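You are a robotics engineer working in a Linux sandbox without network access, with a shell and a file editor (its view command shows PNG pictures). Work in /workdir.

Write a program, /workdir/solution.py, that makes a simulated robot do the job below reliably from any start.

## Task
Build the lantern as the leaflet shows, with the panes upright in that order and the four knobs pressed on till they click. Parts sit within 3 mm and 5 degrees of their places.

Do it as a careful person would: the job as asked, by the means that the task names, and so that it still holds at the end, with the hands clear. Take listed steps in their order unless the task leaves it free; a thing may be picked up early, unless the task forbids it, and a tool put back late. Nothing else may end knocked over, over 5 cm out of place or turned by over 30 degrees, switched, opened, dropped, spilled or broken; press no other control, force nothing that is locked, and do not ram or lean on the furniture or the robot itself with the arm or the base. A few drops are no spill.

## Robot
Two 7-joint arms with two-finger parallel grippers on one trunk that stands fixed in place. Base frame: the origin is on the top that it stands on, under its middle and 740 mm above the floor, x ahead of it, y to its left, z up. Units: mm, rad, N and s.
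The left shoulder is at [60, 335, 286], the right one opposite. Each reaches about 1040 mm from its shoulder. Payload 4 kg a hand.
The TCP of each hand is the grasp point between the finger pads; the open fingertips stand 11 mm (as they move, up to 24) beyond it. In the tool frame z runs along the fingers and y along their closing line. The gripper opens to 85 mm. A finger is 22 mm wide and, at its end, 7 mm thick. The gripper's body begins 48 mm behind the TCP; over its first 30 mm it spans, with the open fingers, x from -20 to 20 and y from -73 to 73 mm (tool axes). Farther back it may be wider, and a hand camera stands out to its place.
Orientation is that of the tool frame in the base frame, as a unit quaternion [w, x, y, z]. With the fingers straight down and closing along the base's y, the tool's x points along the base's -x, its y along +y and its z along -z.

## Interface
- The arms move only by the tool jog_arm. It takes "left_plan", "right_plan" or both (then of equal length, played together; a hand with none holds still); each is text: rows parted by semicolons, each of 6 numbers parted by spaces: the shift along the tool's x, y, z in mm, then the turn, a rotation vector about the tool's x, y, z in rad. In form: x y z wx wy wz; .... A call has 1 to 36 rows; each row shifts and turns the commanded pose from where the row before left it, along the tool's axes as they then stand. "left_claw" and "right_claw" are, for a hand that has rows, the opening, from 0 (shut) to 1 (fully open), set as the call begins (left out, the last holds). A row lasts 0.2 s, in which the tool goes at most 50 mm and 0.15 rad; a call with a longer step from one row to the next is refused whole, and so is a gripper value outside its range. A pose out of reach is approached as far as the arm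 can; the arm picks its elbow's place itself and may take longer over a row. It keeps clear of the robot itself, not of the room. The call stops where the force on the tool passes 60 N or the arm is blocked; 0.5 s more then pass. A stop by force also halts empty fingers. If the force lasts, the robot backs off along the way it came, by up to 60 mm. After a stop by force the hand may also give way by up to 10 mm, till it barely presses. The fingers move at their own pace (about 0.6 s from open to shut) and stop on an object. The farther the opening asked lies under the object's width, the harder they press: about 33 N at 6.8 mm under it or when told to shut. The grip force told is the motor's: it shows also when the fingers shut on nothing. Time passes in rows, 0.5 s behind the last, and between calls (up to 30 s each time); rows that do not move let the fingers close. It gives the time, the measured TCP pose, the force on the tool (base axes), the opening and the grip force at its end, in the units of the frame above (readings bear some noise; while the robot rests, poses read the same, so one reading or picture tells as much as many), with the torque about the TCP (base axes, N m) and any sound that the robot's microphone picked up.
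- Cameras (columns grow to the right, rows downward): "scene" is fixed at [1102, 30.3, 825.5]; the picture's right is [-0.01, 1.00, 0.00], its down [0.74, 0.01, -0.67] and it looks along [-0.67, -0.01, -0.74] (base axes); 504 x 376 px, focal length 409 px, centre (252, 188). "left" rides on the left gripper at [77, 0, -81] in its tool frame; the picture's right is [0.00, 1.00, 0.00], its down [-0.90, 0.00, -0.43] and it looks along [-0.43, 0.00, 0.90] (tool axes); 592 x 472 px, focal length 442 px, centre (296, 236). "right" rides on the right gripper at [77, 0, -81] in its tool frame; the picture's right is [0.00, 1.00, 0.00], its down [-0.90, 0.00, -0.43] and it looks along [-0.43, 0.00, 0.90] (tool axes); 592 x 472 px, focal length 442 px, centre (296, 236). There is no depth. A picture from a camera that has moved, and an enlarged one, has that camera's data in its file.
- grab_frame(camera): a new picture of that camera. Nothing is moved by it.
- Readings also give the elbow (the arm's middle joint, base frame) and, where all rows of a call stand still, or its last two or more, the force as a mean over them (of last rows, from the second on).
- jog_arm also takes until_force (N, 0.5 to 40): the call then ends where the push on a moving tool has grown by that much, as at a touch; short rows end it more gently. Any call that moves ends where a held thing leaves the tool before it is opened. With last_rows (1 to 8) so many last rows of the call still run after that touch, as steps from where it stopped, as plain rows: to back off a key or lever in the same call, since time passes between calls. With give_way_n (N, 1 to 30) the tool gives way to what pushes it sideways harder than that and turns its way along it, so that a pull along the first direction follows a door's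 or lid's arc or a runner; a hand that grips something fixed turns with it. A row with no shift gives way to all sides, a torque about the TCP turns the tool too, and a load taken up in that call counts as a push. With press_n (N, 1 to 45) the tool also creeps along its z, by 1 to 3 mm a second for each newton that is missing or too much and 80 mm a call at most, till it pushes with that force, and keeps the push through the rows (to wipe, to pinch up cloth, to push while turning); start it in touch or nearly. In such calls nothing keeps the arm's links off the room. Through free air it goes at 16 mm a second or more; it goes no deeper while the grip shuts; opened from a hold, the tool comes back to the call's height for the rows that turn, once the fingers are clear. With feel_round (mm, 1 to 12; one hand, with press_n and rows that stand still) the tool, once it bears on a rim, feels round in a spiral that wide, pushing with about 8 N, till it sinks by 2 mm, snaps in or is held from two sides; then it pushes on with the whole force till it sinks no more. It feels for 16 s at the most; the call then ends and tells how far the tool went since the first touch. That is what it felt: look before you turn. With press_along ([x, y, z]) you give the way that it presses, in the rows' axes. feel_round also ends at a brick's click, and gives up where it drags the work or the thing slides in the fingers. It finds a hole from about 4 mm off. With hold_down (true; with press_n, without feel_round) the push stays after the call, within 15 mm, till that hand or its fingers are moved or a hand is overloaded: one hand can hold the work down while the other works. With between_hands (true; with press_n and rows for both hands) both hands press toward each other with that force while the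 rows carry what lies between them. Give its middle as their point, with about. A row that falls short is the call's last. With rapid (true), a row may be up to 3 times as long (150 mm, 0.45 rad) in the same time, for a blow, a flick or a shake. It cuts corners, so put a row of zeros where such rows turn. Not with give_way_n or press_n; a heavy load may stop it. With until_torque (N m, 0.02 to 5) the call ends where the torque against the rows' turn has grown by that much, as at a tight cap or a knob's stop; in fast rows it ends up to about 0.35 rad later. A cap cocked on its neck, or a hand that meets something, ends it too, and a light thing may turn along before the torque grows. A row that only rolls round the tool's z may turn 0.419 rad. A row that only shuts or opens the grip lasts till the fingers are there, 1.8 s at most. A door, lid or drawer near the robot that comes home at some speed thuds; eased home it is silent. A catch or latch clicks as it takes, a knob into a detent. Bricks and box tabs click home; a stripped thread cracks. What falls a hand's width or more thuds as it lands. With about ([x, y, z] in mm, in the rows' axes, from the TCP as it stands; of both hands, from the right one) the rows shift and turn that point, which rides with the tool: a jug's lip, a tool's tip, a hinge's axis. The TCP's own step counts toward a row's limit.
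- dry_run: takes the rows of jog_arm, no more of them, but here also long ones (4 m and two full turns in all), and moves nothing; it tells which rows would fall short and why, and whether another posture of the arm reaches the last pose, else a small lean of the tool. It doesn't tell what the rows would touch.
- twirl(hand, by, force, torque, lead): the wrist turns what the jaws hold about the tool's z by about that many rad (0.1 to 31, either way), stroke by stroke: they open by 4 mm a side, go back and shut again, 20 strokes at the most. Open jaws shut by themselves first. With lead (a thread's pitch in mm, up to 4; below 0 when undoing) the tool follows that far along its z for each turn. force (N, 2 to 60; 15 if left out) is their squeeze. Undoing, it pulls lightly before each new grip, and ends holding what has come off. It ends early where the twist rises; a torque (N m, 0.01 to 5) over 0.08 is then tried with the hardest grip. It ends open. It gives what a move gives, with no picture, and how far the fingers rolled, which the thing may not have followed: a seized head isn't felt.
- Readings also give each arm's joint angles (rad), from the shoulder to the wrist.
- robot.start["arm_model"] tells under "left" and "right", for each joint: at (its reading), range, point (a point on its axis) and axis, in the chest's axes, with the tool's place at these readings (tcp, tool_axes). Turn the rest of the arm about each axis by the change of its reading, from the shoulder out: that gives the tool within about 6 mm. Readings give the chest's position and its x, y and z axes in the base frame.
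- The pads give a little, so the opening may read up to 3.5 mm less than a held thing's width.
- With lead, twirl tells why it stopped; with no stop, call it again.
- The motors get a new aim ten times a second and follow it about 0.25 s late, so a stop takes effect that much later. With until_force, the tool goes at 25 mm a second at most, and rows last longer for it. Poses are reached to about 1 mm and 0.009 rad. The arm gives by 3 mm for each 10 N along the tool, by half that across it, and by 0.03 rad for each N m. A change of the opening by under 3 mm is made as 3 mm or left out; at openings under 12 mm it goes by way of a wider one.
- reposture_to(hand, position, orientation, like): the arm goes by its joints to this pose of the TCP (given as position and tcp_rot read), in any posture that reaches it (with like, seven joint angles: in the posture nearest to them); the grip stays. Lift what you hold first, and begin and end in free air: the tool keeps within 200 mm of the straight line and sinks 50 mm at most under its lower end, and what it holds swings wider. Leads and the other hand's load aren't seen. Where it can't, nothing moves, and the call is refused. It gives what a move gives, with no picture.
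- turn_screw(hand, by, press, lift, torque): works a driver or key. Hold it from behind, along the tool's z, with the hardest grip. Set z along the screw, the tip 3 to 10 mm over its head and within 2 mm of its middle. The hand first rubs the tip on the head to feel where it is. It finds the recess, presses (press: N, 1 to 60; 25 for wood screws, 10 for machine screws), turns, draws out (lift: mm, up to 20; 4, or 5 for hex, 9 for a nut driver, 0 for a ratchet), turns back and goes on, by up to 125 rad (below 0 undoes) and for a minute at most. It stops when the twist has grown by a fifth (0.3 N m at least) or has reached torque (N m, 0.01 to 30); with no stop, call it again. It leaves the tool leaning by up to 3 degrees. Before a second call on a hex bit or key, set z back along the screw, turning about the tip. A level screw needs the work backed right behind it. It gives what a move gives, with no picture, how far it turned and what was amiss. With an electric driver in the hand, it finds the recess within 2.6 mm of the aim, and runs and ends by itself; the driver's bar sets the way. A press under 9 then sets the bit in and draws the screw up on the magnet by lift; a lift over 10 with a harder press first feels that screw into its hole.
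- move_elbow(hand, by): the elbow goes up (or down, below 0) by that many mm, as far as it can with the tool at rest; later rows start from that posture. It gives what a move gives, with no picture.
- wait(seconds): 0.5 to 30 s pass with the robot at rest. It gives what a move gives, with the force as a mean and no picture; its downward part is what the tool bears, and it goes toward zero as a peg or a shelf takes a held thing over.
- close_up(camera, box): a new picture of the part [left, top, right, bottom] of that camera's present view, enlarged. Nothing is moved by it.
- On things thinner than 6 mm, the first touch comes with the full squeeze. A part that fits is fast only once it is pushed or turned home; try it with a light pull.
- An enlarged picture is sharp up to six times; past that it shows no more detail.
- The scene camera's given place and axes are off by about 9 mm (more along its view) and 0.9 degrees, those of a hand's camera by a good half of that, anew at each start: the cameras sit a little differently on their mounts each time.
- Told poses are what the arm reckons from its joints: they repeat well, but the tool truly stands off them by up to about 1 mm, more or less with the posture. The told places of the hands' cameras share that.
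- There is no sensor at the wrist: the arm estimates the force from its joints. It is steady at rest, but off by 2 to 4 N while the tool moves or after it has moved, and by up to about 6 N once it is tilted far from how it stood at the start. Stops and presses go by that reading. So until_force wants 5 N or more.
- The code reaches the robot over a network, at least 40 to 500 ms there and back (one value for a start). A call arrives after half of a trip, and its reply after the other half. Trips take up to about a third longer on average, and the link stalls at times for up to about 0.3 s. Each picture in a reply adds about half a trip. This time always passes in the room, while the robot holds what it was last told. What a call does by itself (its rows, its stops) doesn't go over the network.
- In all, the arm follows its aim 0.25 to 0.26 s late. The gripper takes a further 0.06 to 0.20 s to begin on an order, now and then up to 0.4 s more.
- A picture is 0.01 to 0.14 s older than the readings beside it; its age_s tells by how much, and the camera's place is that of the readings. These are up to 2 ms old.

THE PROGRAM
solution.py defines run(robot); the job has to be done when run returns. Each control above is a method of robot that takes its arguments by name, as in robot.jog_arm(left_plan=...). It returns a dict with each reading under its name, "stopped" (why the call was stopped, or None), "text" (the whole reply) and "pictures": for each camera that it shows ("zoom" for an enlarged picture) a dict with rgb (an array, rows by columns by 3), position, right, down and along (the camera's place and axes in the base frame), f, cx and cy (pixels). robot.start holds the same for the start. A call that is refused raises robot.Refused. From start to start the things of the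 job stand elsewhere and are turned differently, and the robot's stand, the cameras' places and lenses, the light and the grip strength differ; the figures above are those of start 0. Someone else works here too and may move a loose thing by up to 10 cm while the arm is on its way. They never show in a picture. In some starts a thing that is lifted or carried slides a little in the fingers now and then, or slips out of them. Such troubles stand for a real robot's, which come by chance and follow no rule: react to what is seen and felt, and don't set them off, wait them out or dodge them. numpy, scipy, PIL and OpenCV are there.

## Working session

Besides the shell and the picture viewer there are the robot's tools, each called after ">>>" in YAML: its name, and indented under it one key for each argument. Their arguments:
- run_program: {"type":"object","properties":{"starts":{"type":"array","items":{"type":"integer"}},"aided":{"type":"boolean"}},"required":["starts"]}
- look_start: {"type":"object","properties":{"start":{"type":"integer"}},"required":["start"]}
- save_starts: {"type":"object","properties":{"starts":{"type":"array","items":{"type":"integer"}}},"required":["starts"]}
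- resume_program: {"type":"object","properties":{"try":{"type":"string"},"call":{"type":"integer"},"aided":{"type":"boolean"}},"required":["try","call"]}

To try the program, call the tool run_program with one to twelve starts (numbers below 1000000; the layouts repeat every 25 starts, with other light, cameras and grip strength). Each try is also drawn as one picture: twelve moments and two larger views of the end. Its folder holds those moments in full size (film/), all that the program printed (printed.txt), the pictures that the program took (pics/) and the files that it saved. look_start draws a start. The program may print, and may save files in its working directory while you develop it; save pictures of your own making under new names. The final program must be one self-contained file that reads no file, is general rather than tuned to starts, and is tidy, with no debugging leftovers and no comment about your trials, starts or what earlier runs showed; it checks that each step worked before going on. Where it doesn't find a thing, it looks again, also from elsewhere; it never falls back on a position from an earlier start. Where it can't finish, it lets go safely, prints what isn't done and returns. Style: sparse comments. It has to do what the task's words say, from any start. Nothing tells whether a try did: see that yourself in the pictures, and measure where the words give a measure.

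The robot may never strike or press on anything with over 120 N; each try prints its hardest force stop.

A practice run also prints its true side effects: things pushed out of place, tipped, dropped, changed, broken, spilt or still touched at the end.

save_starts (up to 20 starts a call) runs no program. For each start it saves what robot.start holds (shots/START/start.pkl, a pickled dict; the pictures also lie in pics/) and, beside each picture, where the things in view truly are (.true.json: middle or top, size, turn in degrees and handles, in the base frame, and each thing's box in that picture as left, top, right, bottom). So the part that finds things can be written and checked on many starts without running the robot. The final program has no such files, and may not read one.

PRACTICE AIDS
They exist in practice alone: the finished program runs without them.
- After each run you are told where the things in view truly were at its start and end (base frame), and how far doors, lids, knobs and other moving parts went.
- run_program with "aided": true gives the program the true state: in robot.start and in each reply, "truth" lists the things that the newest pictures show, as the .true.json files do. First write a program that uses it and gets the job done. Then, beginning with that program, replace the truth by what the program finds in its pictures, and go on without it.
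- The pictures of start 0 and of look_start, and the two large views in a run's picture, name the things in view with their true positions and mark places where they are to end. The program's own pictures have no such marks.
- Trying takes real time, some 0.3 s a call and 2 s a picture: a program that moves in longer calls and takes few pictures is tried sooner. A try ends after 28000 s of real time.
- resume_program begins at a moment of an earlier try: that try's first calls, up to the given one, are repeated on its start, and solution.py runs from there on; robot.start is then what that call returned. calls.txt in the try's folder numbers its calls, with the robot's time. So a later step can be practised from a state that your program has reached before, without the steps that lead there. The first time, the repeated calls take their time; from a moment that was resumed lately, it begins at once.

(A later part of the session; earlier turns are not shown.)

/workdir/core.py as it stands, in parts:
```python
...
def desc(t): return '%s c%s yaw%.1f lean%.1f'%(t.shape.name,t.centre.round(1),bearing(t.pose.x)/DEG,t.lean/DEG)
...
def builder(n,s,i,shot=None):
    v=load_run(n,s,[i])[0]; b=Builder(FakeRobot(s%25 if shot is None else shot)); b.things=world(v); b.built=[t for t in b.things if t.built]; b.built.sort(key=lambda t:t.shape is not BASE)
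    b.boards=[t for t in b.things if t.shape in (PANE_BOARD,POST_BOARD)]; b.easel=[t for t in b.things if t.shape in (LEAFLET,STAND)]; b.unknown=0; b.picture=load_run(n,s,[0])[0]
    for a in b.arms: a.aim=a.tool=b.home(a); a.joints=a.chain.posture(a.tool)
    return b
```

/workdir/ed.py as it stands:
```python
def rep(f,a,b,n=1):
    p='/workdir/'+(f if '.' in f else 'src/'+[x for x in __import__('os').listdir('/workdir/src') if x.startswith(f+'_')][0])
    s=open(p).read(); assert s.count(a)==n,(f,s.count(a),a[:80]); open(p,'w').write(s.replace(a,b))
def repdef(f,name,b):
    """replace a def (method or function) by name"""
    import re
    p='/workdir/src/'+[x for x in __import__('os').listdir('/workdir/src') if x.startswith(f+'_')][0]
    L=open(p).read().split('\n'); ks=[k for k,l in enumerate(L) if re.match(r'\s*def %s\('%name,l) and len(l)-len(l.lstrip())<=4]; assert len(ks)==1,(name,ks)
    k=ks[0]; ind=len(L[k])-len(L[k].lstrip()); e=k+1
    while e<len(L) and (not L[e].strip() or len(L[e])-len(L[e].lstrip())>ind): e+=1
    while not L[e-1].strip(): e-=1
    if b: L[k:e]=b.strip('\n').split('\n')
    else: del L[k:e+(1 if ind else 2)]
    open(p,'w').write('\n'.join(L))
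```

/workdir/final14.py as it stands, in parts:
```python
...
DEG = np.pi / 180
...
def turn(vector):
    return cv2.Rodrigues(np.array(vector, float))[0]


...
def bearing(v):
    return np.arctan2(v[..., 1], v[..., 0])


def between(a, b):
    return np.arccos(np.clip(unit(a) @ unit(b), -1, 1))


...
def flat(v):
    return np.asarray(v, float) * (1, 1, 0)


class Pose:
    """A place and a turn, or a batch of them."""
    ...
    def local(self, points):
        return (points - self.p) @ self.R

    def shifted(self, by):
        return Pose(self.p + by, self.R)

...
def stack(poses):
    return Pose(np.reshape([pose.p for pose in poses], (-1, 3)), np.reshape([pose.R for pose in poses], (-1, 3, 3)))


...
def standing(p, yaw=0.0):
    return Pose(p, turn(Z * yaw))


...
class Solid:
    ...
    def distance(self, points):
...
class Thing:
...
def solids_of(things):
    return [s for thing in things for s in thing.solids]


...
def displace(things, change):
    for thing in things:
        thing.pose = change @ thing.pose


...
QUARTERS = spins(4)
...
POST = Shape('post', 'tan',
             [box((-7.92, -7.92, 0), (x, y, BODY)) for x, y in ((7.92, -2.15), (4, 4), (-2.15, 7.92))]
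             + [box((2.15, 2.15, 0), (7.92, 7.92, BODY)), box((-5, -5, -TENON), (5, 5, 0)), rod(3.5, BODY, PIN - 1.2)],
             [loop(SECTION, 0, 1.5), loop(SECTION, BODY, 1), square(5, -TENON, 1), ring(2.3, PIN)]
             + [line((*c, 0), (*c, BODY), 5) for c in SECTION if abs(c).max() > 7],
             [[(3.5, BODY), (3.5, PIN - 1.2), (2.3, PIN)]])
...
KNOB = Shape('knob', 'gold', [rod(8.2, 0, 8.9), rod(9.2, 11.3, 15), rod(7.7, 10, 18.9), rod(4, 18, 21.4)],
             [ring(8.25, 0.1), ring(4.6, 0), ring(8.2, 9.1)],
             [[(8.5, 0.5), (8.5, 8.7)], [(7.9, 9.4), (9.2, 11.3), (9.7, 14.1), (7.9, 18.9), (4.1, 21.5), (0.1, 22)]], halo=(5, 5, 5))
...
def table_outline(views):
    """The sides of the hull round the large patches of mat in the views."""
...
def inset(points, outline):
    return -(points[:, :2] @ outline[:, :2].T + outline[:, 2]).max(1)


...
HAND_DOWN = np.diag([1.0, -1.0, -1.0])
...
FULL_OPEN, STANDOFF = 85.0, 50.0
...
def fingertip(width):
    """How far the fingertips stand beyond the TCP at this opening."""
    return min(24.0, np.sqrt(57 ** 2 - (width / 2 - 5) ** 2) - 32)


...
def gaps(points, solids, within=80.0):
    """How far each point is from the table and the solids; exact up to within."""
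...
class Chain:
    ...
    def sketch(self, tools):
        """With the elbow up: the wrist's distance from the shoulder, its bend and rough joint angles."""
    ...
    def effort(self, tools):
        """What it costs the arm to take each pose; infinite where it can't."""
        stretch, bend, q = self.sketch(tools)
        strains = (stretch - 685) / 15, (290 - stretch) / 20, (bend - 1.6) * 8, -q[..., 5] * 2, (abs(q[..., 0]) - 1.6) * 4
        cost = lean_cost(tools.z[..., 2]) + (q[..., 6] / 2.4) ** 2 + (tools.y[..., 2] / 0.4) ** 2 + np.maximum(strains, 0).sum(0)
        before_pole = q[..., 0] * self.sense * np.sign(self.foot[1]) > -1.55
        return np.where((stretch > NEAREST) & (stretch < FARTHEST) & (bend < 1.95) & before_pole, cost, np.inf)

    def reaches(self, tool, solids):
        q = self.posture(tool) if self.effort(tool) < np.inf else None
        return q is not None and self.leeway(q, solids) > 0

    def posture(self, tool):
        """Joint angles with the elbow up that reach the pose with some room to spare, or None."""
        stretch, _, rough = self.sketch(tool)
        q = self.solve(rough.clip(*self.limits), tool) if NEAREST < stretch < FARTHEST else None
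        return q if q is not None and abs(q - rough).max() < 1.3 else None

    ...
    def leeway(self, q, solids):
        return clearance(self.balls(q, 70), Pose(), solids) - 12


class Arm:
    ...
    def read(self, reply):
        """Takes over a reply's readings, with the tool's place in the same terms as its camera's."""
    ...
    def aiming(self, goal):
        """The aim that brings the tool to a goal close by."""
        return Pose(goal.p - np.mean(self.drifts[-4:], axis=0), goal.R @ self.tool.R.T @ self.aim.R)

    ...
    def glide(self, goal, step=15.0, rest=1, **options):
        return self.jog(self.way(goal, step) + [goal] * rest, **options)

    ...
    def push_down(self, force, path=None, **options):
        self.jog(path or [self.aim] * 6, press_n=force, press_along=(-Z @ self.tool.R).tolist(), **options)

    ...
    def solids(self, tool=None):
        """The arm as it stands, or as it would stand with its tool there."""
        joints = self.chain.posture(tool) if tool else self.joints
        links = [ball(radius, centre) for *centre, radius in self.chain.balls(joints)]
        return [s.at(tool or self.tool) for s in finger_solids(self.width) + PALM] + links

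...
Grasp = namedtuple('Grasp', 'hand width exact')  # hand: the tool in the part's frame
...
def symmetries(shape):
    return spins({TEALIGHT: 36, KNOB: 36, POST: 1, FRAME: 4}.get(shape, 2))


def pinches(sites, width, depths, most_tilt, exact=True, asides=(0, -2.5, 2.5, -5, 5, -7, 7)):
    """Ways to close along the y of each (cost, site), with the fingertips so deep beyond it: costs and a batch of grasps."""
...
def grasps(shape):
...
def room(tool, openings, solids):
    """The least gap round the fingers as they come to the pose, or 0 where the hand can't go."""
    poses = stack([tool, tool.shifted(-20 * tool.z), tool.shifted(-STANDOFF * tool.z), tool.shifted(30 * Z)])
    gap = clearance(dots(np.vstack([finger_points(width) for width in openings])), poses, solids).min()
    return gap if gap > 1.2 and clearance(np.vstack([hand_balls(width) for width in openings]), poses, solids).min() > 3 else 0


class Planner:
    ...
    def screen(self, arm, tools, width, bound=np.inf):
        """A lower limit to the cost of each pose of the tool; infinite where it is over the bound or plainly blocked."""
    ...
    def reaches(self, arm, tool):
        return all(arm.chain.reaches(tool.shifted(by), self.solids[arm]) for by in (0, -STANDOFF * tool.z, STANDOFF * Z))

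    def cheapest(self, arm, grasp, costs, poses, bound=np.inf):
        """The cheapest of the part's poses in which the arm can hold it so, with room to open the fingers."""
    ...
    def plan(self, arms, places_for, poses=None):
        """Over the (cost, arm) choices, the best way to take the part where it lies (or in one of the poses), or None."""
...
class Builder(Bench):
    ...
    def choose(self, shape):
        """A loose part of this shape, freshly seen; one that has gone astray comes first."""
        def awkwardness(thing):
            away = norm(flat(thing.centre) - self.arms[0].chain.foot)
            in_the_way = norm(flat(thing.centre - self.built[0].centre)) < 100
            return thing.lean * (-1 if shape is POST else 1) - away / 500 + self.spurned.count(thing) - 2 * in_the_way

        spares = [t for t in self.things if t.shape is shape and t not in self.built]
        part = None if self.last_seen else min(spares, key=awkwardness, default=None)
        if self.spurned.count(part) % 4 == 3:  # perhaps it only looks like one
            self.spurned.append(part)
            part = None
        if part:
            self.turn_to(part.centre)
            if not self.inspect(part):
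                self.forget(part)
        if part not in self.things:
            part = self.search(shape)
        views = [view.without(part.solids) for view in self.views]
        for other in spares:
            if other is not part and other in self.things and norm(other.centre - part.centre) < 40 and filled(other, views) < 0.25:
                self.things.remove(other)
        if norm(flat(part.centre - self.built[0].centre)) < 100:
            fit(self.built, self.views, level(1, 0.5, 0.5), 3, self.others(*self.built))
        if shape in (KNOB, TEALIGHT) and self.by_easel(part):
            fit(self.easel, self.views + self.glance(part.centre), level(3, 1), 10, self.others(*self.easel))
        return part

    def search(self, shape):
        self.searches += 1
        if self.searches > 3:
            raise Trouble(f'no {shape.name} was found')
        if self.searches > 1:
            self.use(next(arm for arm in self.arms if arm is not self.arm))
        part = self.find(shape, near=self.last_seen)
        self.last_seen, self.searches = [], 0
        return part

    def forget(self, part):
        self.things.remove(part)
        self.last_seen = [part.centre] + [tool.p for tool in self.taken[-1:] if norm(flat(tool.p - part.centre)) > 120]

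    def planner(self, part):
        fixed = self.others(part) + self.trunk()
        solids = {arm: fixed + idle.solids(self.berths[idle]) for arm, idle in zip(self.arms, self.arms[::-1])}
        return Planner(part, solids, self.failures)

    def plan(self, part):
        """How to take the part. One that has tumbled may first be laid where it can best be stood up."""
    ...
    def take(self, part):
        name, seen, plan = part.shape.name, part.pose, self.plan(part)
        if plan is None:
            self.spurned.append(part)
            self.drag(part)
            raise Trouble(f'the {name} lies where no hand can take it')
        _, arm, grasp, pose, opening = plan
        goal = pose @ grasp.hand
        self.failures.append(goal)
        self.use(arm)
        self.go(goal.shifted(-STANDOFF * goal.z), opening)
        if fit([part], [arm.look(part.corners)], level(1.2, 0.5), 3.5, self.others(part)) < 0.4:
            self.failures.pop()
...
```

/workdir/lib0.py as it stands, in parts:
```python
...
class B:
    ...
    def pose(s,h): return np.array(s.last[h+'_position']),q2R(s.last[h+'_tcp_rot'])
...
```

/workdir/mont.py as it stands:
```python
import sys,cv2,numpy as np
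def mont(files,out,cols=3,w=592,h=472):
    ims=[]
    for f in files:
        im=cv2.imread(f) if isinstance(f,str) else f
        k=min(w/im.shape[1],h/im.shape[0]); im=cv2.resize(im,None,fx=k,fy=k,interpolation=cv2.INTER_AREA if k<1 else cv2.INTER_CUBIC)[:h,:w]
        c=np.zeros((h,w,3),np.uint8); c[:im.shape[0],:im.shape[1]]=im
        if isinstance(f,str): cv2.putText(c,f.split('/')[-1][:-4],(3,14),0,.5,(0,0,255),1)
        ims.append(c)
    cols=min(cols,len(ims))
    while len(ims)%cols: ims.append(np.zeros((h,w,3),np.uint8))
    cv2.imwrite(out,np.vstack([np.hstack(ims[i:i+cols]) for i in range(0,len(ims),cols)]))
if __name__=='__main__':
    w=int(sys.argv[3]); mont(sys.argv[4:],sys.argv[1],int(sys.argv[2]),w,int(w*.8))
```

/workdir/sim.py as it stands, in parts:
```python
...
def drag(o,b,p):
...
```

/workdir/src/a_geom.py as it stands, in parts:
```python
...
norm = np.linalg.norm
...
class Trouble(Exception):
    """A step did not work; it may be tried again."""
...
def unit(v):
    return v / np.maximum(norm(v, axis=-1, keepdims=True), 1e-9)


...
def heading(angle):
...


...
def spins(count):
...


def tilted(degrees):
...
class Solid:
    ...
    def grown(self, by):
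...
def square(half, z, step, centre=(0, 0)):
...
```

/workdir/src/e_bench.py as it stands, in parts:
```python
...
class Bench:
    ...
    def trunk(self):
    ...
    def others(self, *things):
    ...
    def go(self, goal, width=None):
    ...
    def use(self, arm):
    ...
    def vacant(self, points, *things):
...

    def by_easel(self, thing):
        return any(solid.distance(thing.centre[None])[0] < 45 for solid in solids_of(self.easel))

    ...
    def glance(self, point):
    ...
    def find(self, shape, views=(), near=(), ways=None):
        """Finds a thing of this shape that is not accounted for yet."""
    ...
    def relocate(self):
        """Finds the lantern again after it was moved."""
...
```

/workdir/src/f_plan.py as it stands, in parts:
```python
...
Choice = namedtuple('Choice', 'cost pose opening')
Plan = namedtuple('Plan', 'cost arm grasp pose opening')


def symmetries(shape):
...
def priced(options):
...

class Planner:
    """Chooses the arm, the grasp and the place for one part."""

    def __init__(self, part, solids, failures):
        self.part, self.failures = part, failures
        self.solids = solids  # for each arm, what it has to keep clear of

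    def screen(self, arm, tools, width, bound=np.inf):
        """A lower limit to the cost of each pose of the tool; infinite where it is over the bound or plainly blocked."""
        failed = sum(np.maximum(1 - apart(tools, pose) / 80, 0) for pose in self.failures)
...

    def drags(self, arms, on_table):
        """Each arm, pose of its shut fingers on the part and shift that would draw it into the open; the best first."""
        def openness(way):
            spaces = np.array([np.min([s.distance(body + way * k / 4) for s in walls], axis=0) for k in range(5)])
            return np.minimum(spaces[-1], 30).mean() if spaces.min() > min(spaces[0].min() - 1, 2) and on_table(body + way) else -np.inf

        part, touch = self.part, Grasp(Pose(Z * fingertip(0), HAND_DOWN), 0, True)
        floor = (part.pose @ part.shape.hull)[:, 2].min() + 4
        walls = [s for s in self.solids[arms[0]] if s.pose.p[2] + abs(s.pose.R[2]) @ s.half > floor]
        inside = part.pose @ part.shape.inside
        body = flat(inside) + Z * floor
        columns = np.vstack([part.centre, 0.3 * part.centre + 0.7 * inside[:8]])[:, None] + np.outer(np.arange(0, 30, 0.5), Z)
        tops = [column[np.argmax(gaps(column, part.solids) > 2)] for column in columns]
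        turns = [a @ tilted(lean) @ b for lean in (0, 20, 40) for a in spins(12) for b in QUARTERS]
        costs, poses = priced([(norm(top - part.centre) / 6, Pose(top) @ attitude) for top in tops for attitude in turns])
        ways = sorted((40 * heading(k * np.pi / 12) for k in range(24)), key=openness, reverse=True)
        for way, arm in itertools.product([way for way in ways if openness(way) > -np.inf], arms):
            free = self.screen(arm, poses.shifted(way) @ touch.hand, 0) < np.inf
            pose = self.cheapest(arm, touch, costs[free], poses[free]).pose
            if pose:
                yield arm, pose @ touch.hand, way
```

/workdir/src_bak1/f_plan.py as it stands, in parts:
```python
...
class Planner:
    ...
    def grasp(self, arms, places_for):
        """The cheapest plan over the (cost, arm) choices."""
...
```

```bash
cd /workdir && grep -c "slipped out" runs/0[23][2-9]*/log.txt | grep -v ":0" | sed 's/runs.//; s/.log.txt//' | tr '\n' ' '; echo; grep -ho "the [a-z ]* slipped" runs/0[23][2-9]*/log.txt | sort | uniq -c; cat > tpocket.py <<'E'
from core import *
import time
def scene(n,s,i):
    b=builder(n,s,i); b.things=[t for t in b.things if t.built or t.shape is not KNOB]
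    for a in b.arms: a.calibrated=True
    return b
def lying(x,y,a,b):
    R=turn(Z*a)@turn(X*83*DEG); p=Pose(np.array([x,y,0])-flat(R@KNOB.centre),R); t=Thing(KNOB,p.shifted(Z*(60-(p@KNOB.hull)[:,2].min())))
    floor=max([0]+[s.pose.p[2]+s.half[2] for s in solids_of(b.boards)[:9] if s.distance(np.array([[x,y,5.]]))[0]<0])
    t.pose=t.pose.shifted(Z*(floor-60)); return t
if __name__=='__main__':
    n,s,i=map(int,sys.argv[1:4]); b=scene(n,s,i); base=b.built[0]; print(desc(base),[desc(t) for t in b.easel[:1]])
    F=standing(flat(base.centre),bearing(b.easel[0].pose.x))
    for v in range(170,-100,-15):
        row=''
        for u in range(-130,140,20):
            x,y,_=F@np.array([u,v,0]); c=''
            for a in (0,90):
                k=lying(x,y,bearing(F.x)+a*DEG,b)
                if gaps(k.pose@KNOB.hull+Z*.5,b.others()).min()<0: c+=' '; continue
                b.things.append(k); p=b.plan(k); b.things.remove(k)
                c+='#' if p is None else '.' if p.grasp.exact else 'o'
            row+=c+' '
        print('%4d'%v,row,flush=True)
E
export OMP_NUM_THREADS=1 OPENBLAS_NUM_THREADS=1; (timeout 570 python3 tpocket.py 38 204 135 > /tmp/p1 2>&1 & timeout 570 python3 tpocket.py 38 200 142 > /tmp/p2 2>&1; wait); cat /tmp/p1 /tmp/p2
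```

```text
023_start119:2 023_start120:1 023_start121:1 023_start9:1 024_start147:2 024_start151:3 025_start155:1 025_start161:1 025_start163:1 029_start166:1 029_start168:1 029_start172:1 036_start184:1 036_start185:1 036_start187:2 036_start189:1 038_start194:2 038_start198:2 038_start201:1 038_start202:1 039_start208:1 039_start217:1 
      6 the frame slipped
      6 the knob slipped
      2 the leaf pane slipped
      7 the post slipped
      1 the snowflake pane slipped
      7 the tealight slipped
base c[ 459.3 -154.9    9.7] yaw83.7 lean0.0 ['leaflet c[501.2  24.4 133.9] yaw0.1 lean62.0']
 170                                           
 155                                           
 140                                           
 125                                           
 110                                           
  95 .o .o .o .# ## ## ## ## ## ## .# .o .o .o 
  80 .o .o .. .o ## ## ## ## ## #. .. .. .. .. 
  65          o.           # ## ## oo .. .. .. 
  50       o  o.                      .. .. .. 
  35       o  o.                   #  o. .. .. 
  20       o  oo                   #  o. o. .. 
   5       o  ##                   #. o. .. .. 
 -10       #  ##                   o. o. .. .. 
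 -25       #  #                    o. o. .. .. 
 -40       #                       o. .. .. .. 
 -55       #  #                    o. .. .. .. 
 -70       #  .o .o .o .o .o  #    o. .. .. .. 
 -85       o  .. .o .o .o .o .o .. .. .. .. .. 
base c[420.9  23.8   9.7] yaw77.7 lean0.0 ['leaflet c[265.7 156.9 132.2] yaw44.9 lean62.0']
 170                                           
 155                                           
 140                                           
 125  o  o  o  #  #  #  #  #  #  #  o  o  o  # 
 110 .. .. .. o. o. oo oo oo oo o. .. .. .. .. 
  95 .. .. .. o. o. oo oo ## o. o. .. .. .. o. 
```

```bash
cd /workdir && cat > tp2.py <<'E'
from tpocket import *
import core
def pickable(b,k,kinds):
    P=b.planner(k)
    for own,(hands,width,exact) in kinds:
        picks=(k.pose if exact else Pose(k.centre-KNOB.centre))@stack(symmetries(KNOB))
        for arm in b.arms:
            taking=P.screen(arm,picks[None]@hands[:,None],width).min(1)
            for j in np.argsort(taking)[:25]:
                if taking[j]<np.inf and P.cheapest(arm,Grasp(hands[j],width,exact),0,picks).pose: return True
    return False
rolled=lambda rolls:[pinches([(8,Pose(Z*11,turn(X*r*DEG))) for r in rolls],23,(4,2),45,False,(0,-5,5))]
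K=[('.',grasps(KNOB)[1:]),(',',grasps(KNOB)[:1]),('1',rolled((-10,10))),('2',rolled((-18,18)))]
if __name__=='__main__':
    n,s,i=map(int,sys.argv[1:4]); b=scene(n,s,i); base=b.built[0]; print(desc(base),[desc(t) for t in b.easel[:1]])
    F=standing(flat(base.centre),bearing(b.easel[0].pose.x))
    for v in range(140,-100,-15):
        row=''
        for u in range(-130,140,20):
            x,y,_=F@np.array([u,v,0]); c=''
            for a in (0,):
                k=lying(x,y,bearing(F.x)+a*DEG,b)
                if gaps(k.pose@KNOB.hull+Z*.5,b.others()).min()<0: c+=' '; continue
                c+=next((m for m,kinds in K if pickable(b,k,kinds)),'#')
            row+=c+' '
        print('%4d'%v,row,flush=True)
E
export OMP_NUM_THREADS=1 OPENBLAS_NUM_THREADS=1; time (timeout 570 python3 tp2.py 38 204 135 > /tmp/p1 2>&1 & timeout 570 python3 tp2.py 38 200 142 > /tmp/p2 2>&1; wait); cat /tmp/p1 /tmp/p2
```

```text
base c[ 459.3 -154.9    9.7] yaw83.7 lean0.0 ['leaflet c[501.2  24.4 133.9] yaw0.1 lean62.0']
 140                             
 125                             
 110                             
  95 . . . , 2 # # # # 2 , . . . 
  80 . . . . 2 # # # 2 1 . . . . 
  65       1         # # . . . . 
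  50     . .               . . . 
  35     . .             # . . . 
  20     . .             # . . . 
   5     . #             # . . . 
 -10     1 #             . . . . 
 -25     # #             . . . . 
 -40     #               . . . . 
 -55     1 1             . . . . 
 -70     1 . . . . .     . . . . 
 -85     . . . . . . . . . . . . 
base c[420.9  23.8   9.7] yaw77.7 lean0.0 ['leaflet c[265.7 156.9 132.2] yaw44.9 lean62.0']
 140                             
 125                             
 110 . . . . . 1 . . . . . . . . 
  95 . . . . . . . 1 . . . . . . 
  80 . . . . . 1 #   # . . . . . 
  65 . . . . 1 #       . . . . . 
  50 . . . 1 #         # . . . . 
  35 . . . #             . . . . 
  20 . . .               # . .   
   5 . . .                 . .   
 -10 . . .                 . .   
 -25 . . . .               . .   
 -40 . . . .             . . . . 
 -55 . . . . .         . . . . . 
 -70 . . . . .       . . . . . . 
 -85 . . . . . .   . . . . . .   
real	3m50.321s
user	6m19.021s
sys	0m2.133s
```

```bash
cd /workdir && python3 - <<'E'
from ed import *
rep('f',"""Plan = namedtuple('Plan', 'cost arm grasp pose opening')
""","""Plan = namedtuple('Plan', 'cost arm grasp pose opening')
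TOUCH = Grasp(Pose(Z * fingertip(0), HAND_DOWN), 0, True)  # with the shut fingertips
""")
s=open('src/f_plan.py').read()
s=s[:s.index("    def drags(self")]+'''    def strokes(self, arms, points, way, afterwards):
        """Each arm that can set its shut fingertips on one of the (cost, point) and move them this way, with its pose."""
        turns = [a @ tilted(lean) @ b for lean in (0, 20, 40) for a in spins(12) for b in QUARTERS]
        costs, poses = priced([(cost, Pose(point) @ attitude) for cost, point in points for attitude in turns])
        for arm in arms:
            free = sum(afterwards.screen(arm, poses.shifted(way * k / 4) @ TOUCH.hand, 0) for k in range(1, 5)) < np.inf
            pose = self.cheapest(arm, TOUCH, costs[free], poses[free]).pose
            if pose:
                yield arm, pose @ TOUCH.hand

    def drags(self, arms, table):
        """Each arm, pose of its fingers on the part and shift that would draw it into the open; the best first."""
        part = self.part
        floor = (part.pose @ part.shape.hull)[:, 2].min() + 4
        walls = [s for s in self.solids[arms[0]] if s.pose.p[2] + abs(s.pose.R[2]) @ s.half > floor]
        inside = part.pose @ part.shape.inside
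        body = flat(inside) + Z * floor
        columns = np.vstack([part.centre, 0.3 * part.centre + 0.7 * inside[:8]])[:, None] + np.outer(np.arange(0, 30, 0.5), Z)
        tops = [column[np.argmax(gaps(column, part.solids) > 2)] for column in columns]
        ways = [way for way in (40 * heading(k * np.pi / 12) for k in range(24)) if slides(body, way, walls, table, 2)]
        for way in sorted(ways, key=lambda way: -np.minimum(distances(body + way, walls), 30).mean()):
            for arm, tool in self.strokes(arms, [(norm(top - part.centre) / 6, top) for top in tops], way, self):
                yield arm, tool, way
'''
s=s.replace('''class Planner:
''','''def distances(points, solids):
    return np.min([s.distance(points) for s in solids], axis=0)


def slides(points, way, walls, table, spare):
    """Whether a body with these points can slide so far without nearing the walls or leaving the table."""
    spaces = [distances(points + way * k / 8, walls).min() for k in range(9)]
    return min(spaces) > min(spaces[0] - 1, spare) and inset(points + way, table).min() > spare


class Planner:
''')
open('src/f_plan.py','w').write(s)
repdef('g','planner','''    def planner(self, part, solids=None):
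        fixed = (self.others(part) if solids is None else solids) + self.trunk()
        return Planner(part, {arm: fixed + idle.solids(self.berths[idle]) for arm, idle in zip(self.arms, self.arms[::-1])}, self.failures)
''')
repdef('g','drag','''    def shoves(self, part, table):
        """Each arm, pose of its fingers beside the base and shift that would push the lantern off the part; the best first."""
        def gain(way):
            before, after = np.minimum(distances(np.array([part.centre, part.centre - way]), base.solids), 60)
            return after - before - 0.05 * norm(way)

        base, walls = self.built[0], self.others(*self.built)
        rim = base.pose @ square(58, 4, 8)[:, :3]
        here = self.planner(part, walls + base.solids + [s.grown(8) for s in solids_of(self.built[1:])])
        ways = [(base.pose @ quarter).x * far for quarter in QUARTERS for far in (30, 60, 90, 120)]
        for way in sorted(ways, key=gain, reverse=True):
            if gain(way) > 5 and slides(rim, way, walls + self.trunk(), table, 10):
                points = [(off / 4 + height / 2, base.pose.p - unit(way) * (56 + off) + Z * height)
                          for off in (9, 13) for height in (7, 9.5)]
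                for arm, tool in here.strokes(self.arms, points, way, self.planner(part, walls)):
                    yield arm, tool, way

    def touch_down(self, arm, tool, beyond):
        self.failures.append(tool)
        self.use(arm)
        self.go(tool.shifted(Z * 30), 0)
        return arm.glide(arm.aiming(tool.shifted(-Z * beyond)), 2, 0, until_force=6)

    def make_room(self, part):
        """Pushes the lantern away from a part that no hand can take, or else draws the part into the open."""
        table = table_outline([self.picture])
        shove = next(self.shoves(part, table), None)
        stroke = shove or next(self.planner(part).drags(self.arms, table), None)
        if stroke is None:
            return
        arm, tool, way = stroke
        if not shove:
            self.touch_down(arm, tool, 8)
            arm.push_down(6, arm.way(arm.aim.shifted(way), 3))
        elif not self.touch_down(arm, tool, 0):
            arm.glide(arm.aim.shifted(way), 4, until_force=15)
            displace(self.built, Pose(flat(arm.tool.p - tool.p)))
            arm.glide(arm.aim.shifted(-5 * unit(way)), 4, 0)
        arm.glide(arm.aim.shifted(Z * 30), 8)
        if shove or self.by_lantern(part, 180):
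            self.relocate()
''')
rep('g',"self.drag(part)","self.make_room(part)")
rep('g',"""            in_the_way = norm(flat(thing.centre - self.built[0].centre)) < 100
            return thing.lean * (-1 if shape is POST else 1) - away / 500 + self.spurned.count(thing) - 2 * in_the_way
""","""            return thing.lean * (-1 if shape is POST else 1) - away / 500 + self.spurned.count(thing) - 2 * self.by_lantern(thing)
""")
rep('g',"        if norm(flat(part.centre - self.built[0].centre)) < 100:\n","        if self.by_lantern(part):\n")
rep('g',"""        part = self.find(shape, near=self.last_seen)
""","""        part = self.find(shape, near=self.last_seen)
        if part.centre[2] > 50 and self.by_lantern(part, 180):  # it may be mounted, on a lantern that was moved
            self.things.remove(part)
            self.relocate()
            if self.vacant(part.pose @ shape.inside).mean() < 0.4:
                raise Trouble(f'no loose {shape.name} was found')
            self.things.append(part)
""")
rep('e',"""    def by_easel(self, thing):""","""    def by_lantern(self, thing, within=100):
        return norm(flat(thing.centre - self.built[0].centre)) < within

    def by_easel(self, thing):""")
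E
grep -n "def square" -A4 src/a_geom.py; grep -n "def loop" -A6 src/a_geom.py; grep -n "def grown" -A3 src/a_geom.py; grep -n "drag" sim.py dev_*.py *.py | grep -v "^solution\|^final" | head; sed -n '/def relocate/,/def calibrate/p' src/e_bench.py; cat build.py
```

```text
204:def square(half, z, step, centre=(0, 0)):
205-    return loop(CORNERS * half + centre, z, step)
206-
207-
208-def ring(radius, z, centre=(0, 0)):
200:def loop(corners, z, step):
201-    return np.vstack([line((*a, z), (*b, z), step) for a, b in zip(corners, np.roll(corners, -1, 0))])
202-
203-
204-def square(half, z, step, centre=(0, 0)):
205-    return loop(CORNERS * half + centre, z, step)
206-
141:    def grown(self, by):
142-        return Solid(self.kind, self.pose, self.half + by)
143-
144-    def distance(self, points):
sim.py:108:def drag(o,b,p):
sim.py:109:    b.arm.dragged=0*X; o(b,p); p.pose=rest(p.shape,p.centre+b.arm.dragged,p.pose.R,solids_of(b.boards)).pose; log('drag' if b.arm.dragged.any() else 'NODRAG',b.arm.dragged,desc(p))
sim.py:110:wrapm(Builder,'drag',drag)
sim.py:124:    if k.get('press_n')==6: a.dragged=poses[-1].p-a.aim.p
sim.py:108:def drag(o,b,p):
sim.py:109:    b.arm.dragged=0*X; o(b,p); p.pose=rest(p.shape,p.centre+b.arm.dragged,p.pose.R,solids_of(b.boards)).pose; log('drag' if b.arm.dragged.any() else 'NODRAG',b.arm.dragged,desc(p))
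sim.py:110:wrapm(Builder,'drag',drag)
sim.py:124:    if k.get('press_n')==6: a.dragged=poses[-1].p-a.aim.p
    def relocate(self):
        """Finds the lantern again after it was moved."""
        base, unknown = self.built[0], self.unknown
        shape = assembly('lantern', 'brown', copies(self.built, base.pose.inv()))
        self.things = [t for t in self.things if t not in self.built]
        self.unknown = max(unknown, shape.corners[:, 2].max())
        try:
            found = self.find(shape, [self.overview(base.corners, 150)], [base.centre], [Pose()])
            self.things.remove(found)
            displace(self.built, found.pose @ base.pose.inv())
        finally:
            self.things += self.built
            self.unknown = unknown

    def calibrate(self):
import sys,glob,base64,zlib
src=''.join(open(f).read() for f in sorted(glob.glob('src/*.py')))
args=sys.argv[1:]
if args[:1]==['dev']:
    state=args[1:]; args=['dev_log.py','dev_run.py']
    src+='\n\nimport base64, zlib\nRESUME = '+('zlib.decompress(base64.b64decode(%r))'%base64.b64encode(zlib.compress(open(state[0],'rb').read())) if state else 'None')+'\n'
for f in args: src+='\n\n'+open(f).read()
open('solution.py','w').write(src)
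compile(src,'solution.py','exec')
```

```bash
cd /workdir && python3 - <<'E'
from ed import *
rep('g',"""            before, after = np.minimum(distances(np.array([part.centre, part.centre - way]), base.solids), 60)
            return after - before - 0.05 * norm(way)
""","""            before, after = np.minimum(distances(flat([part.centre, part.centre - way]) + Z * 10, base.solids), 60)
            return (after - before) * (before > 0) - 0.05 * norm(way)
""")
rep('e',"""        self.things = [t for t in self.things if t not in self.built]
        self.unknown = max(unknown, shape.corners[:, 2].max())
""","""        top = shape.corners[:, 2].max()
        if self.arm.tool.p[2] < top + 20:
            self.glance(base.centre)
        self.things, self.unknown = [t for t in self.things if t not in self.built], max(unknown, top)
""")
E
cat > tp3.py <<'E'
from tp2 import *
n,s,i=map(int,sys.argv[1:4]); b=scene(n,s,i); base=b.built[0]; print(desc(base),[desc(t) for t in b.easel[:1]])
F=standing(flat(base.centre),bearing(b.easel[0].pose.x)); table=table_outline([b.picture])
for u,v in eval(sys.argv[4]):
    x,y,_=F@np.array([u,v,0]); k=lying(x,y,bearing(F.x),b); b.things.append(k); t0=time.time()
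    r=next(b.shoves(k,table),None); t1=time.time()-t0
    if r:
        displace(b.built,Pose(r[2])); p=b.plan(k); displace(b.built,Pose(-r[2]))
        print((u,v),r[0].name,'way',F.R.T@r[2],'lean',round(between(r[1].z,-Z)/DEG),'tool',F.local(r[1].p),F.R.T@r[1].z,F.R.T@r[1].x,'plan',p and round(p.cost),'%.1fs'%t1,flush=True)
    else: print((u,v),'none','drag',next(b.planner(k).drags(b.arms,table),[0,0,None])[2],'%.1fs'%t1,flush=True)
    b.things.remove(k)
E
export OMP_NUM_THREADS=1 OPENBLAS_NUM_THREADS=1; time (timeout 570 python3 tp3.py 38 204 135 "[(-40,88),(-10,95),(10,80),(30,95),(50,95),(-70,5),(-90,-25),(-70,-50),(70,20)]" > /tmp/p1 2>&1 & timeout 570 python3 tp3.py 38 200 142 "[(-10,80),(30,80),(-50,50),(-70,35),(50,50),(70,20)]" > /tmp/p2 2>&1; wait); cat /tmp/p1 /tmp/p2
```

```text
base c[ 459.3 -154.9    9.7] yaw83.7 lean0.0 ['leaflet c[501.2  24.4 133.9] yaw0.1 lean62.0']
(-40, 88) none drag [-34.64 -20.     0.  ] 1.9s
(-10, 95) none drag None 1.1s
(10, 80) none drag [ 38.64 -10.35   0.  ] 1.0s
(30, 95) none drag None 0.7s
(50, 95) none drag [ 34.64 -20.     0.  ] 0.7s
(-70, 5) none drag [-10.35  38.64   0.  ] 0.8s
(-90, -25) none drag [10.35 38.64  0.  ] 1.5s
(-70, -50) right way [ 3.33 29.81  0.  ] lean 40 tool [ -7.69 -84.    27.88] [ 0.    0.64 -0.77] [-0.   -0.77 -0.64] plan 7 1.4s
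(70, 20) right way [-29.81   3.33   0.  ] lean 40 tool [ 81.92 -15.4   27.88] [-0.56  0.32 -0.77] [ 0.5   0.87 -0.  ] plan 32 0.5s
base c[420.9  23.8   9.7] yaw77.7 lean0.0 ['leaflet c[265.7 156.9 132.2] yaw44.9 lean62.0']
(-10, 80) left way [-50.44 -32.49   0.  ] lean 40 tool [72.9  41.37 27.93] [-0.62 -0.17 -0.77] [ 0.26 -0.97  0.  ] plan 23 0.8s
(30, 80) left way [-50.44 -32.49   0.  ] lean 40 tool [72.9  41.37 27.93] [-0.62 -0.17 -0.77] [ 0.26 -0.97  0.  ] plan 14 0.3s
(-50, 50) right way [50.44 32.49  0.  ] lean 40 tool [-68.9  -48.29  27.93] [ 0.45  0.46 -0.77] [-0.54 -0.54 -0.64] plan 34 0.5s
(-70, 35) right way [50.44 32.49  0.  ] lean 40 tool [-68.9  -48.29  27.93] [ 0.45  0.46 -0.77] [-0.54 -0.54 -0.64] plan 5 0.4s
(50, 50) none drag [34.64 20.    0.  ] 0.7s
(70, 20) right way [-32.49  50.44   0.  ] lean 40 tool [ 41.37 -72.9   27.93] [-0.17  0.62 -0.77] [ 0.2  -0.74 -0.64] plan 5 0.7s
real	0m55.989s
user	1m18.829s
sys	0m0.772s
```

```bash
cd /workdir && cat > tp4.py <<'E'
from tp2 import *
n,s,i=map(int,sys.argv[1:4]); b=scene(n,s,i); base=b.built[0]
F=standing(flat(base.centre),bearing(b.easel[0].pose.x))
x,y,_=F@np.array([-10,95,0]); k=lying(x,y,0,b); b.things.append(k); walls=b.others(*b.built)
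way=max(((base.pose@q).x for q in QUARTERS),key=lambda w:w@F.x)*90
for grow in (8,4):
  here=b.planner(k,walls+base.solids+[s.grown(grow) for s in solids_of(b.built[1:])]); after=b.planner(k,walls)
  for lean in (15,20,25,30,35,40,50):
    row=[]
    for arm in b.arms:
        turns=[a@tilted(lean)@q for a in spins(24) for q in spins(8)]
        pts=[base.pose.p-unit(way)*(56+off)+Z*h for off in (9,13) for h in (7,9.5,12)]
        poses=stack([Pose(p)@t for p in pts for t in turns]); tools=poses@TOUCH.hand
        e=np.isfinite(arm.chain.effort(tools)); sc=np.isfinite(here.screen(arm,tools,0)); fr=sum(after.screen(arm,poses.shifted(way*j/4)@TOUCH.hand,0) for j in range(1,5))<np.inf
        ok=[j for j in np.flatnonzero(sc&fr) if room(tools[j],(0,7),here.solids[arm])]
        row.append((arm.name,int(e.sum()),int(sc.sum()),int((sc&fr).sum()),len(ok),sum(here.reaches(arm,tools[j]) for j in ok[:30])))
    print(grow,lean,row)
print(slides(base.pose@square(58,4,8)[:,:3],way,walls+b.trunk(),table_outline([b.picture]),10))
E
python3 tp4.py 38 204 135
```

```text
8 15 [('right', 1152, 0, 0, 0, 0), ('left', 1152, 0, 0, 0, 0)]
8 20 [('right', 1152, 7, 7, 0, 0), ('left', 1152, 7, 7, 0, 0)]
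8 25 [('right', 1024, 14, 14, 0, 0), ('left', 1152, 16, 16, 0, 0)]
8 30 [('right', 960, 8, 8, 3, 0), ('left', 936, 16, 16, 6, 0)]
8 35 [('right', 912, 18, 18, 6, 0), ('left', 864, 36, 36, 13, 0)]
8 40 [('right', 912, 26, 26, 16, 0), ('left', 792, 56, 56, 36, 0)]
8 50 [('right', 912, 5, 4, 2, 0), ('left', 720, 13, 12, 5, 0)]
4 15 [('right', 1152, 5, 5, 0, 0), ('left', 1152, 5, 5, 0, 0)]
4 20 [('right', 1152, 12, 12, 0, 0), ('left', 1152, 12, 12, 0, 0)]
4 25 [('right', 1024, 14, 14, 6, 3), ('left', 1152, 16, 16, 6, 0)]
4 30 [('right', 960, 9, 9, 3, 0), ('left', 936, 19, 19, 6, 0)]
4 35 [('right', 912, 20, 20, 11, 0), ('left', 864, 40, 40, 22, 0)]
4 40 [('right', 912, 26, 26, 18, 0), ('left', 792, 58, 58, 40, 0)]
4 50 [('right', 912, 5, 4, 2, 0), ('left', 720, 13, 12, 5, 0)]
True
```

```bash
cd /workdir && cat >> tp4.py <<'E'
arm=b.arms[0]
for lean in (25,30,35,40):
    turns=[a@tilted(lean)@q for a in spins(24) for q in spins(8)]
    poses=stack([Pose(p)@t for p in pts for t in turns]); tools=poses@TOUCH.hand; sc=np.isfinite(here.screen(arm,tools,0))
    for j in [j for j in np.flatnonzero(sc) if room(tools[j],(0,7),here.solids[arm])][:7]:
        t=tools[j]; out=[]
        for by in (0,-STANDOFF*t.z,STANDOFF*Z):
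            u=t.shifted(by); st,bend,_=arm.chain.sketch(u); q=arm.chain.posture(u)
            out.append((round(st),round(bend,2),None if q is None else round(arm.chain.leeway(q,here.solids[arm]))))
        print(lean,t.z,t.x,out)
E
python3 tp4.py 38 204 135 | tail -n +16 | sed 's/np.float64//g'
```

```text
25 [ 0.41 -0.11 -0.91] [-0.88  0.23 -0.42] [(294, (0.4), -10), (292, (0.41), -31), (302, (0.4), -13)]
25 [ 0.42 -0.   -0.91] [-0.91  0.   -0.42] [(264, (0.41), 40), (258, (0.33), 10), (273, (0.31), 25)]
25 [ 0.41 -0.11 -0.91] [-0.88  0.23 -0.42] [(294, (0.39), -11), (293, (0.41), -29), (303, (0.4), -12)]
25 [ 0.42 -0.   -0.91] [-0.91  0.   -0.42] [(265, (0.4), 40), (259, (0.33), 10), (274, (0.3), 24)]
25 [ 0.41 -0.11 -0.91] [-0.88  0.23 -0.42] [(294, (0.39), -12), (294, (0.42), -28), (303, (0.41), -10)]
25 [ 0.42 -0.   -0.91] [-0.91  0.   -0.42] [(265, (0.4), 40), (259, (0.33), 10), (275, (0.3), 24)]
30 [ 0.48 -0.13 -0.87] [-0.84  0.22 -0.5 ] [(283, (0.51), -52), (279, (0.5), -84), (289, (0.48), -62)]
30 [ 0.48 -0.13 -0.87] [-0.84  0.22 -0.5 ] [(283, (0.51), -53), (280, (0.5), -82), (289, (0.48), -61)]
30 [ 0.48 -0.13 -0.87] [-0.84  0.22 -0.5 ] [(283, (0.5), -54), (280, (0.5), -81), (290, (0.48), -61)]
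35 [ 0.55 -0.15 -0.82] [-0.79  0.21 -0.57] [(274, (0.62), -93), (270, (0.6), -130), (278, (0.58), -108)]
35 [ 0.55 -0.15 -0.82] [-0.26 -0.97 -0.  ] [(274, (0.62), -93), (270, (0.6), -130), (278, (0.58), -108)]
35 [ 0.55 -0.15 -0.82] [0.26 0.97 0.  ] [(274, (0.62), -93), (270, (0.6), -130), (278, (0.58), -108)]
35 [ 0.41 -0.41 -0.82] [-0.91 -0.09 -0.41] [(373, (0.71), -65), (383, (0.81), -55), (377, (0.79), -40)]
35 [ 0.5  -0.29 -0.82] [-0.86 -0.32 -0.41] [(324, (0.62), -110), (327, (0.68), -108), (327, (0.67), -92)]
35 [ 0.55 -0.15 -0.82] [-0.79  0.21 -0.57] [(274, (0.62), -95), (270, (0.6), -128), (279, (0.58), -108)]
35 [ 0.55 -0.15 -0.82] [-0.74 -0.53 -0.41] [(274, (0.62), -95), (270, (0.6), -128), (279, (0.58), -108)]
40 [ 0.56 -0.32 -0.77] [-0.5  -0.87 -0.  ] [(325, (0.71), -138), (328, (0.75), -148), (326, (0.74), -134)]
40 [ 0.56 -0.32 -0.77] [0.5  0.87 0.  ] [(325, (0.71), -138), (328, (0.75), -148), (326, (0.74), -135)]
40 [ 0.62 -0.17 -0.77] [-0.74  0.2  -0.64] [(269, (0.73), -127), (264, (0.7), -136), (270, (0.69), -150)]
40 [ 0.62 -0.17 -0.77] [-0.26 -0.97 -0.  ] [(269, (0.73), -127), (264, (0.7), -136), (270, (0.69), -150)]
40 [ 0.62 -0.17 -0.77] [0.26 0.97 0.  ] [(269, (0.73), -127), (264, (0.7), -136), (270, (0.69), -150)]
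40 [ 0.45 -0.45 -0.77] [-0.88 -0.12 -0.45] [(380, (0.79), -88), (390, (0.88), -83), (381, (0.86), -67)]
40 [ 0.56 -0.32 -0.77] [-0.82 -0.34 -0.45] [(325, (0.71), -139), (328, (0.75), -145), (326, (0.74), -133)]
```

```bash
cd /workdir && python3 - <<'E'
from ed import *
rep('f',"for lean in (0, 20, 40) for a in spins(12) for b in QUARTERS]","for lean in (0, 20, 25, 30, 40) for a in spins(24) for b in QUARTERS]")
rep('g',"[s.grown(8) for s in solids_of(self.built[1:])]","[s.grown(4) for s in solids_of(self.built[1:])]")
rep('g',"""                points = [(off / 4 + height / 2, base.pose.p - unit(way) * (56 + off) + Z * height)
                          for off in (9, 13) for height in (7, 9.5)]
""","""                points = [(off + height / 2, base.pose.p - unit(way) * (56 + off) + Z * height)
                          for off in (8.5, 10.5, 13) for height in (7, 9.5, 12)]
""")
E
export OMP_NUM_THREADS=1 OPENBLAS_NUM_THREADS=1; time (timeout 570 python3 tp3.py 38 204 135 "[(-40,88),(-10,95),(10,80),(30,95),(50,95),(-70,5),(-90,-25),(-70,-50),(70,20)]" > /tmp/p1 2>&1 & timeout 570 python3 tp3.py 38 200 142 "[(-10,80),(30,80),(-50,50),(-70,35),(50,50),(70,20)]" > /tmp/p2 2>&1; wait); cat /tmp/p1 /tmp/p2 | tr -s ' '; grep "STATE 13" runs/03[89]*/log.txt | cut -c6-50 | tr '\n' ' '
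```

```text
base c[ 459.3 -154.9 9.7] yaw83.7 lean0.0 ['leaflet c[501.2 24.4 133.9] yaw0.1 lean62.0']
(-40, 88) right way [59.63 -6.67 0. ] lean 25 tool [-78.72 7.68 28.75] [ 0.42 -0. -0.91] [-0.91 0. -0.42] plan 12 2.2s
(-10, 95) right way [ 89.44 -10. 0. ] lean 25 tool [-78.72 7.68 28.75] [ 0.42 -0. -0.91] [-0.91 0. -0.42] plan 12 3.7s
(10, 80) right way [ 89.44 -10. 0. ] lean 25 tool [-78.72 7.68 28.75] [ 0.42 -0. -0.91] [-0.91 0. -0.42] plan 13 5.8s
(30, 95) none drag [ 34.64 -20. 0. ] 5.4s
(50, 95) none drag [ 28.28 -28.28 0. ] 5.4s
(-70, 5) none drag [-10.35 38.64 0. ] 5.9s
(-90, -25) right way [29.81 -3.33 0. ] lean 25 tool [-78.72 7.68 28.75] [ 0.42 -0. -0.91] [-0.91 0. -0.42] plan 34 1.1s
(-70, -50) right way [59.63 -6.67 0. ] lean 25 tool [-78.72 7.68 28.75] [ 0.42 -0. -0.91] [-0.91 0. -0.42] plan 7 1.1s
(70, 20) right way [-29.81 3.33 0. ] lean 30 tool [ 80.16 -10.79 27.78] [-0.48 0.13 -0.87] [ 0.84 -0.23 -0.5 ] plan 32 3.5s
base c[420.9 23.8 9.7] yaw77.7 lean0.0 ['leaflet c[265.7 156.9 132.2] yaw44.9 lean62.0']
(-10, 80) right way [-50.44 -32.49 0. ] lean 25 tool [66.79 42.45 28.8 ] [-0.37 -0.21 -0.91] [ 0.78 0.45 -0.42] plan 23 5.6s
(30, 80) right way [-50.44 -32.49 0. ] lean 25 tool [66.79 42.45 28.8 ] [-0.37 -0.21 -0.91] [ 0.78 0.45 -0.42] plan 14 0.7s
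(-50, 50) right way [50.44 32.49 0. ] lean 25 tool [-66.79 -42.45 28.8 ] [ 0.37 0.21 -0.91] [-0.78 -0.45 -0.42] plan 34 3.3s
(-70, 35) right way [50.44 32.49 0. ] lean 25 tool [-66.79 -42.45 28.8 ] [ 0.37 0.21 -0.91] [-0.78 -0.45 -0.42] plan 5 3.3s
(50, 50) none drag [34.64 20. 0. ] 6.4s
(70, 20) right way [-32.49 50.44 0. ] lean 25 tool [ 42.45 -66.79 28.8 ] [-0.21 0.37 -0.91] [ 0.45 -0.78 -0.42] plan 5 6.3s
038_start194/log.txt:[c601 t1022 v185] STATE  038_start195/log.txt:[c478 t802 v152] STATE 1 038_start196/log.txt:[c461 t754 v142] STATE 1 038_start197/log.txt:[c483 t757 v152] STATE 1 038_start198/log.txt:[c515 t910 v154] STATE 1 038_start199/log.txt:[c474 t939 v144] STATE 1 038_start200/log.txt:[c466 t898 v141] STATE 1 038_start201/log.txt:[c519 t892 v162] STATE 1 038_start202/log.txt:[c463 t694 v143] STATE 1 038_start203/log.txt:[c486 t881 v156] STATE 1 038_start204/log.txt:[c434 t736 v134] STATE 1 038_start205/log.txt:[c496 t819 v153] STATE 1 039_start206/log.txt:[c501 t850 v153] STATE 1 039_start207/log.txt:[c467 t785 v146] STATE 1 039_start208/log.txt:[c565 t914 v162] STATE 1 039_start209/log.txt:[c532 t836 v159] STATE 1 039_start210/log.txt:[c455 t682 v140] STATE 1 039_start211/log.txt:[c467 t739 v143] STATE 1 039_start212/log.txt:[c441 t670 v139] STATE 1 039_start213/log.txt:[c468 t688 v143] STATE 1 039_start214/log.txt:[c479 t894 v145] STATE 1 039_start215/log.txt:[c464 t872 v144] STATE 1 039_start216/log.txt:[c479 t900 v145] STATE 1 039_start217/log.txt:[c456 t711 v141] STATE 1 
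real	1m8.385s
user	1m48.540s
sys	0m6.187s
```

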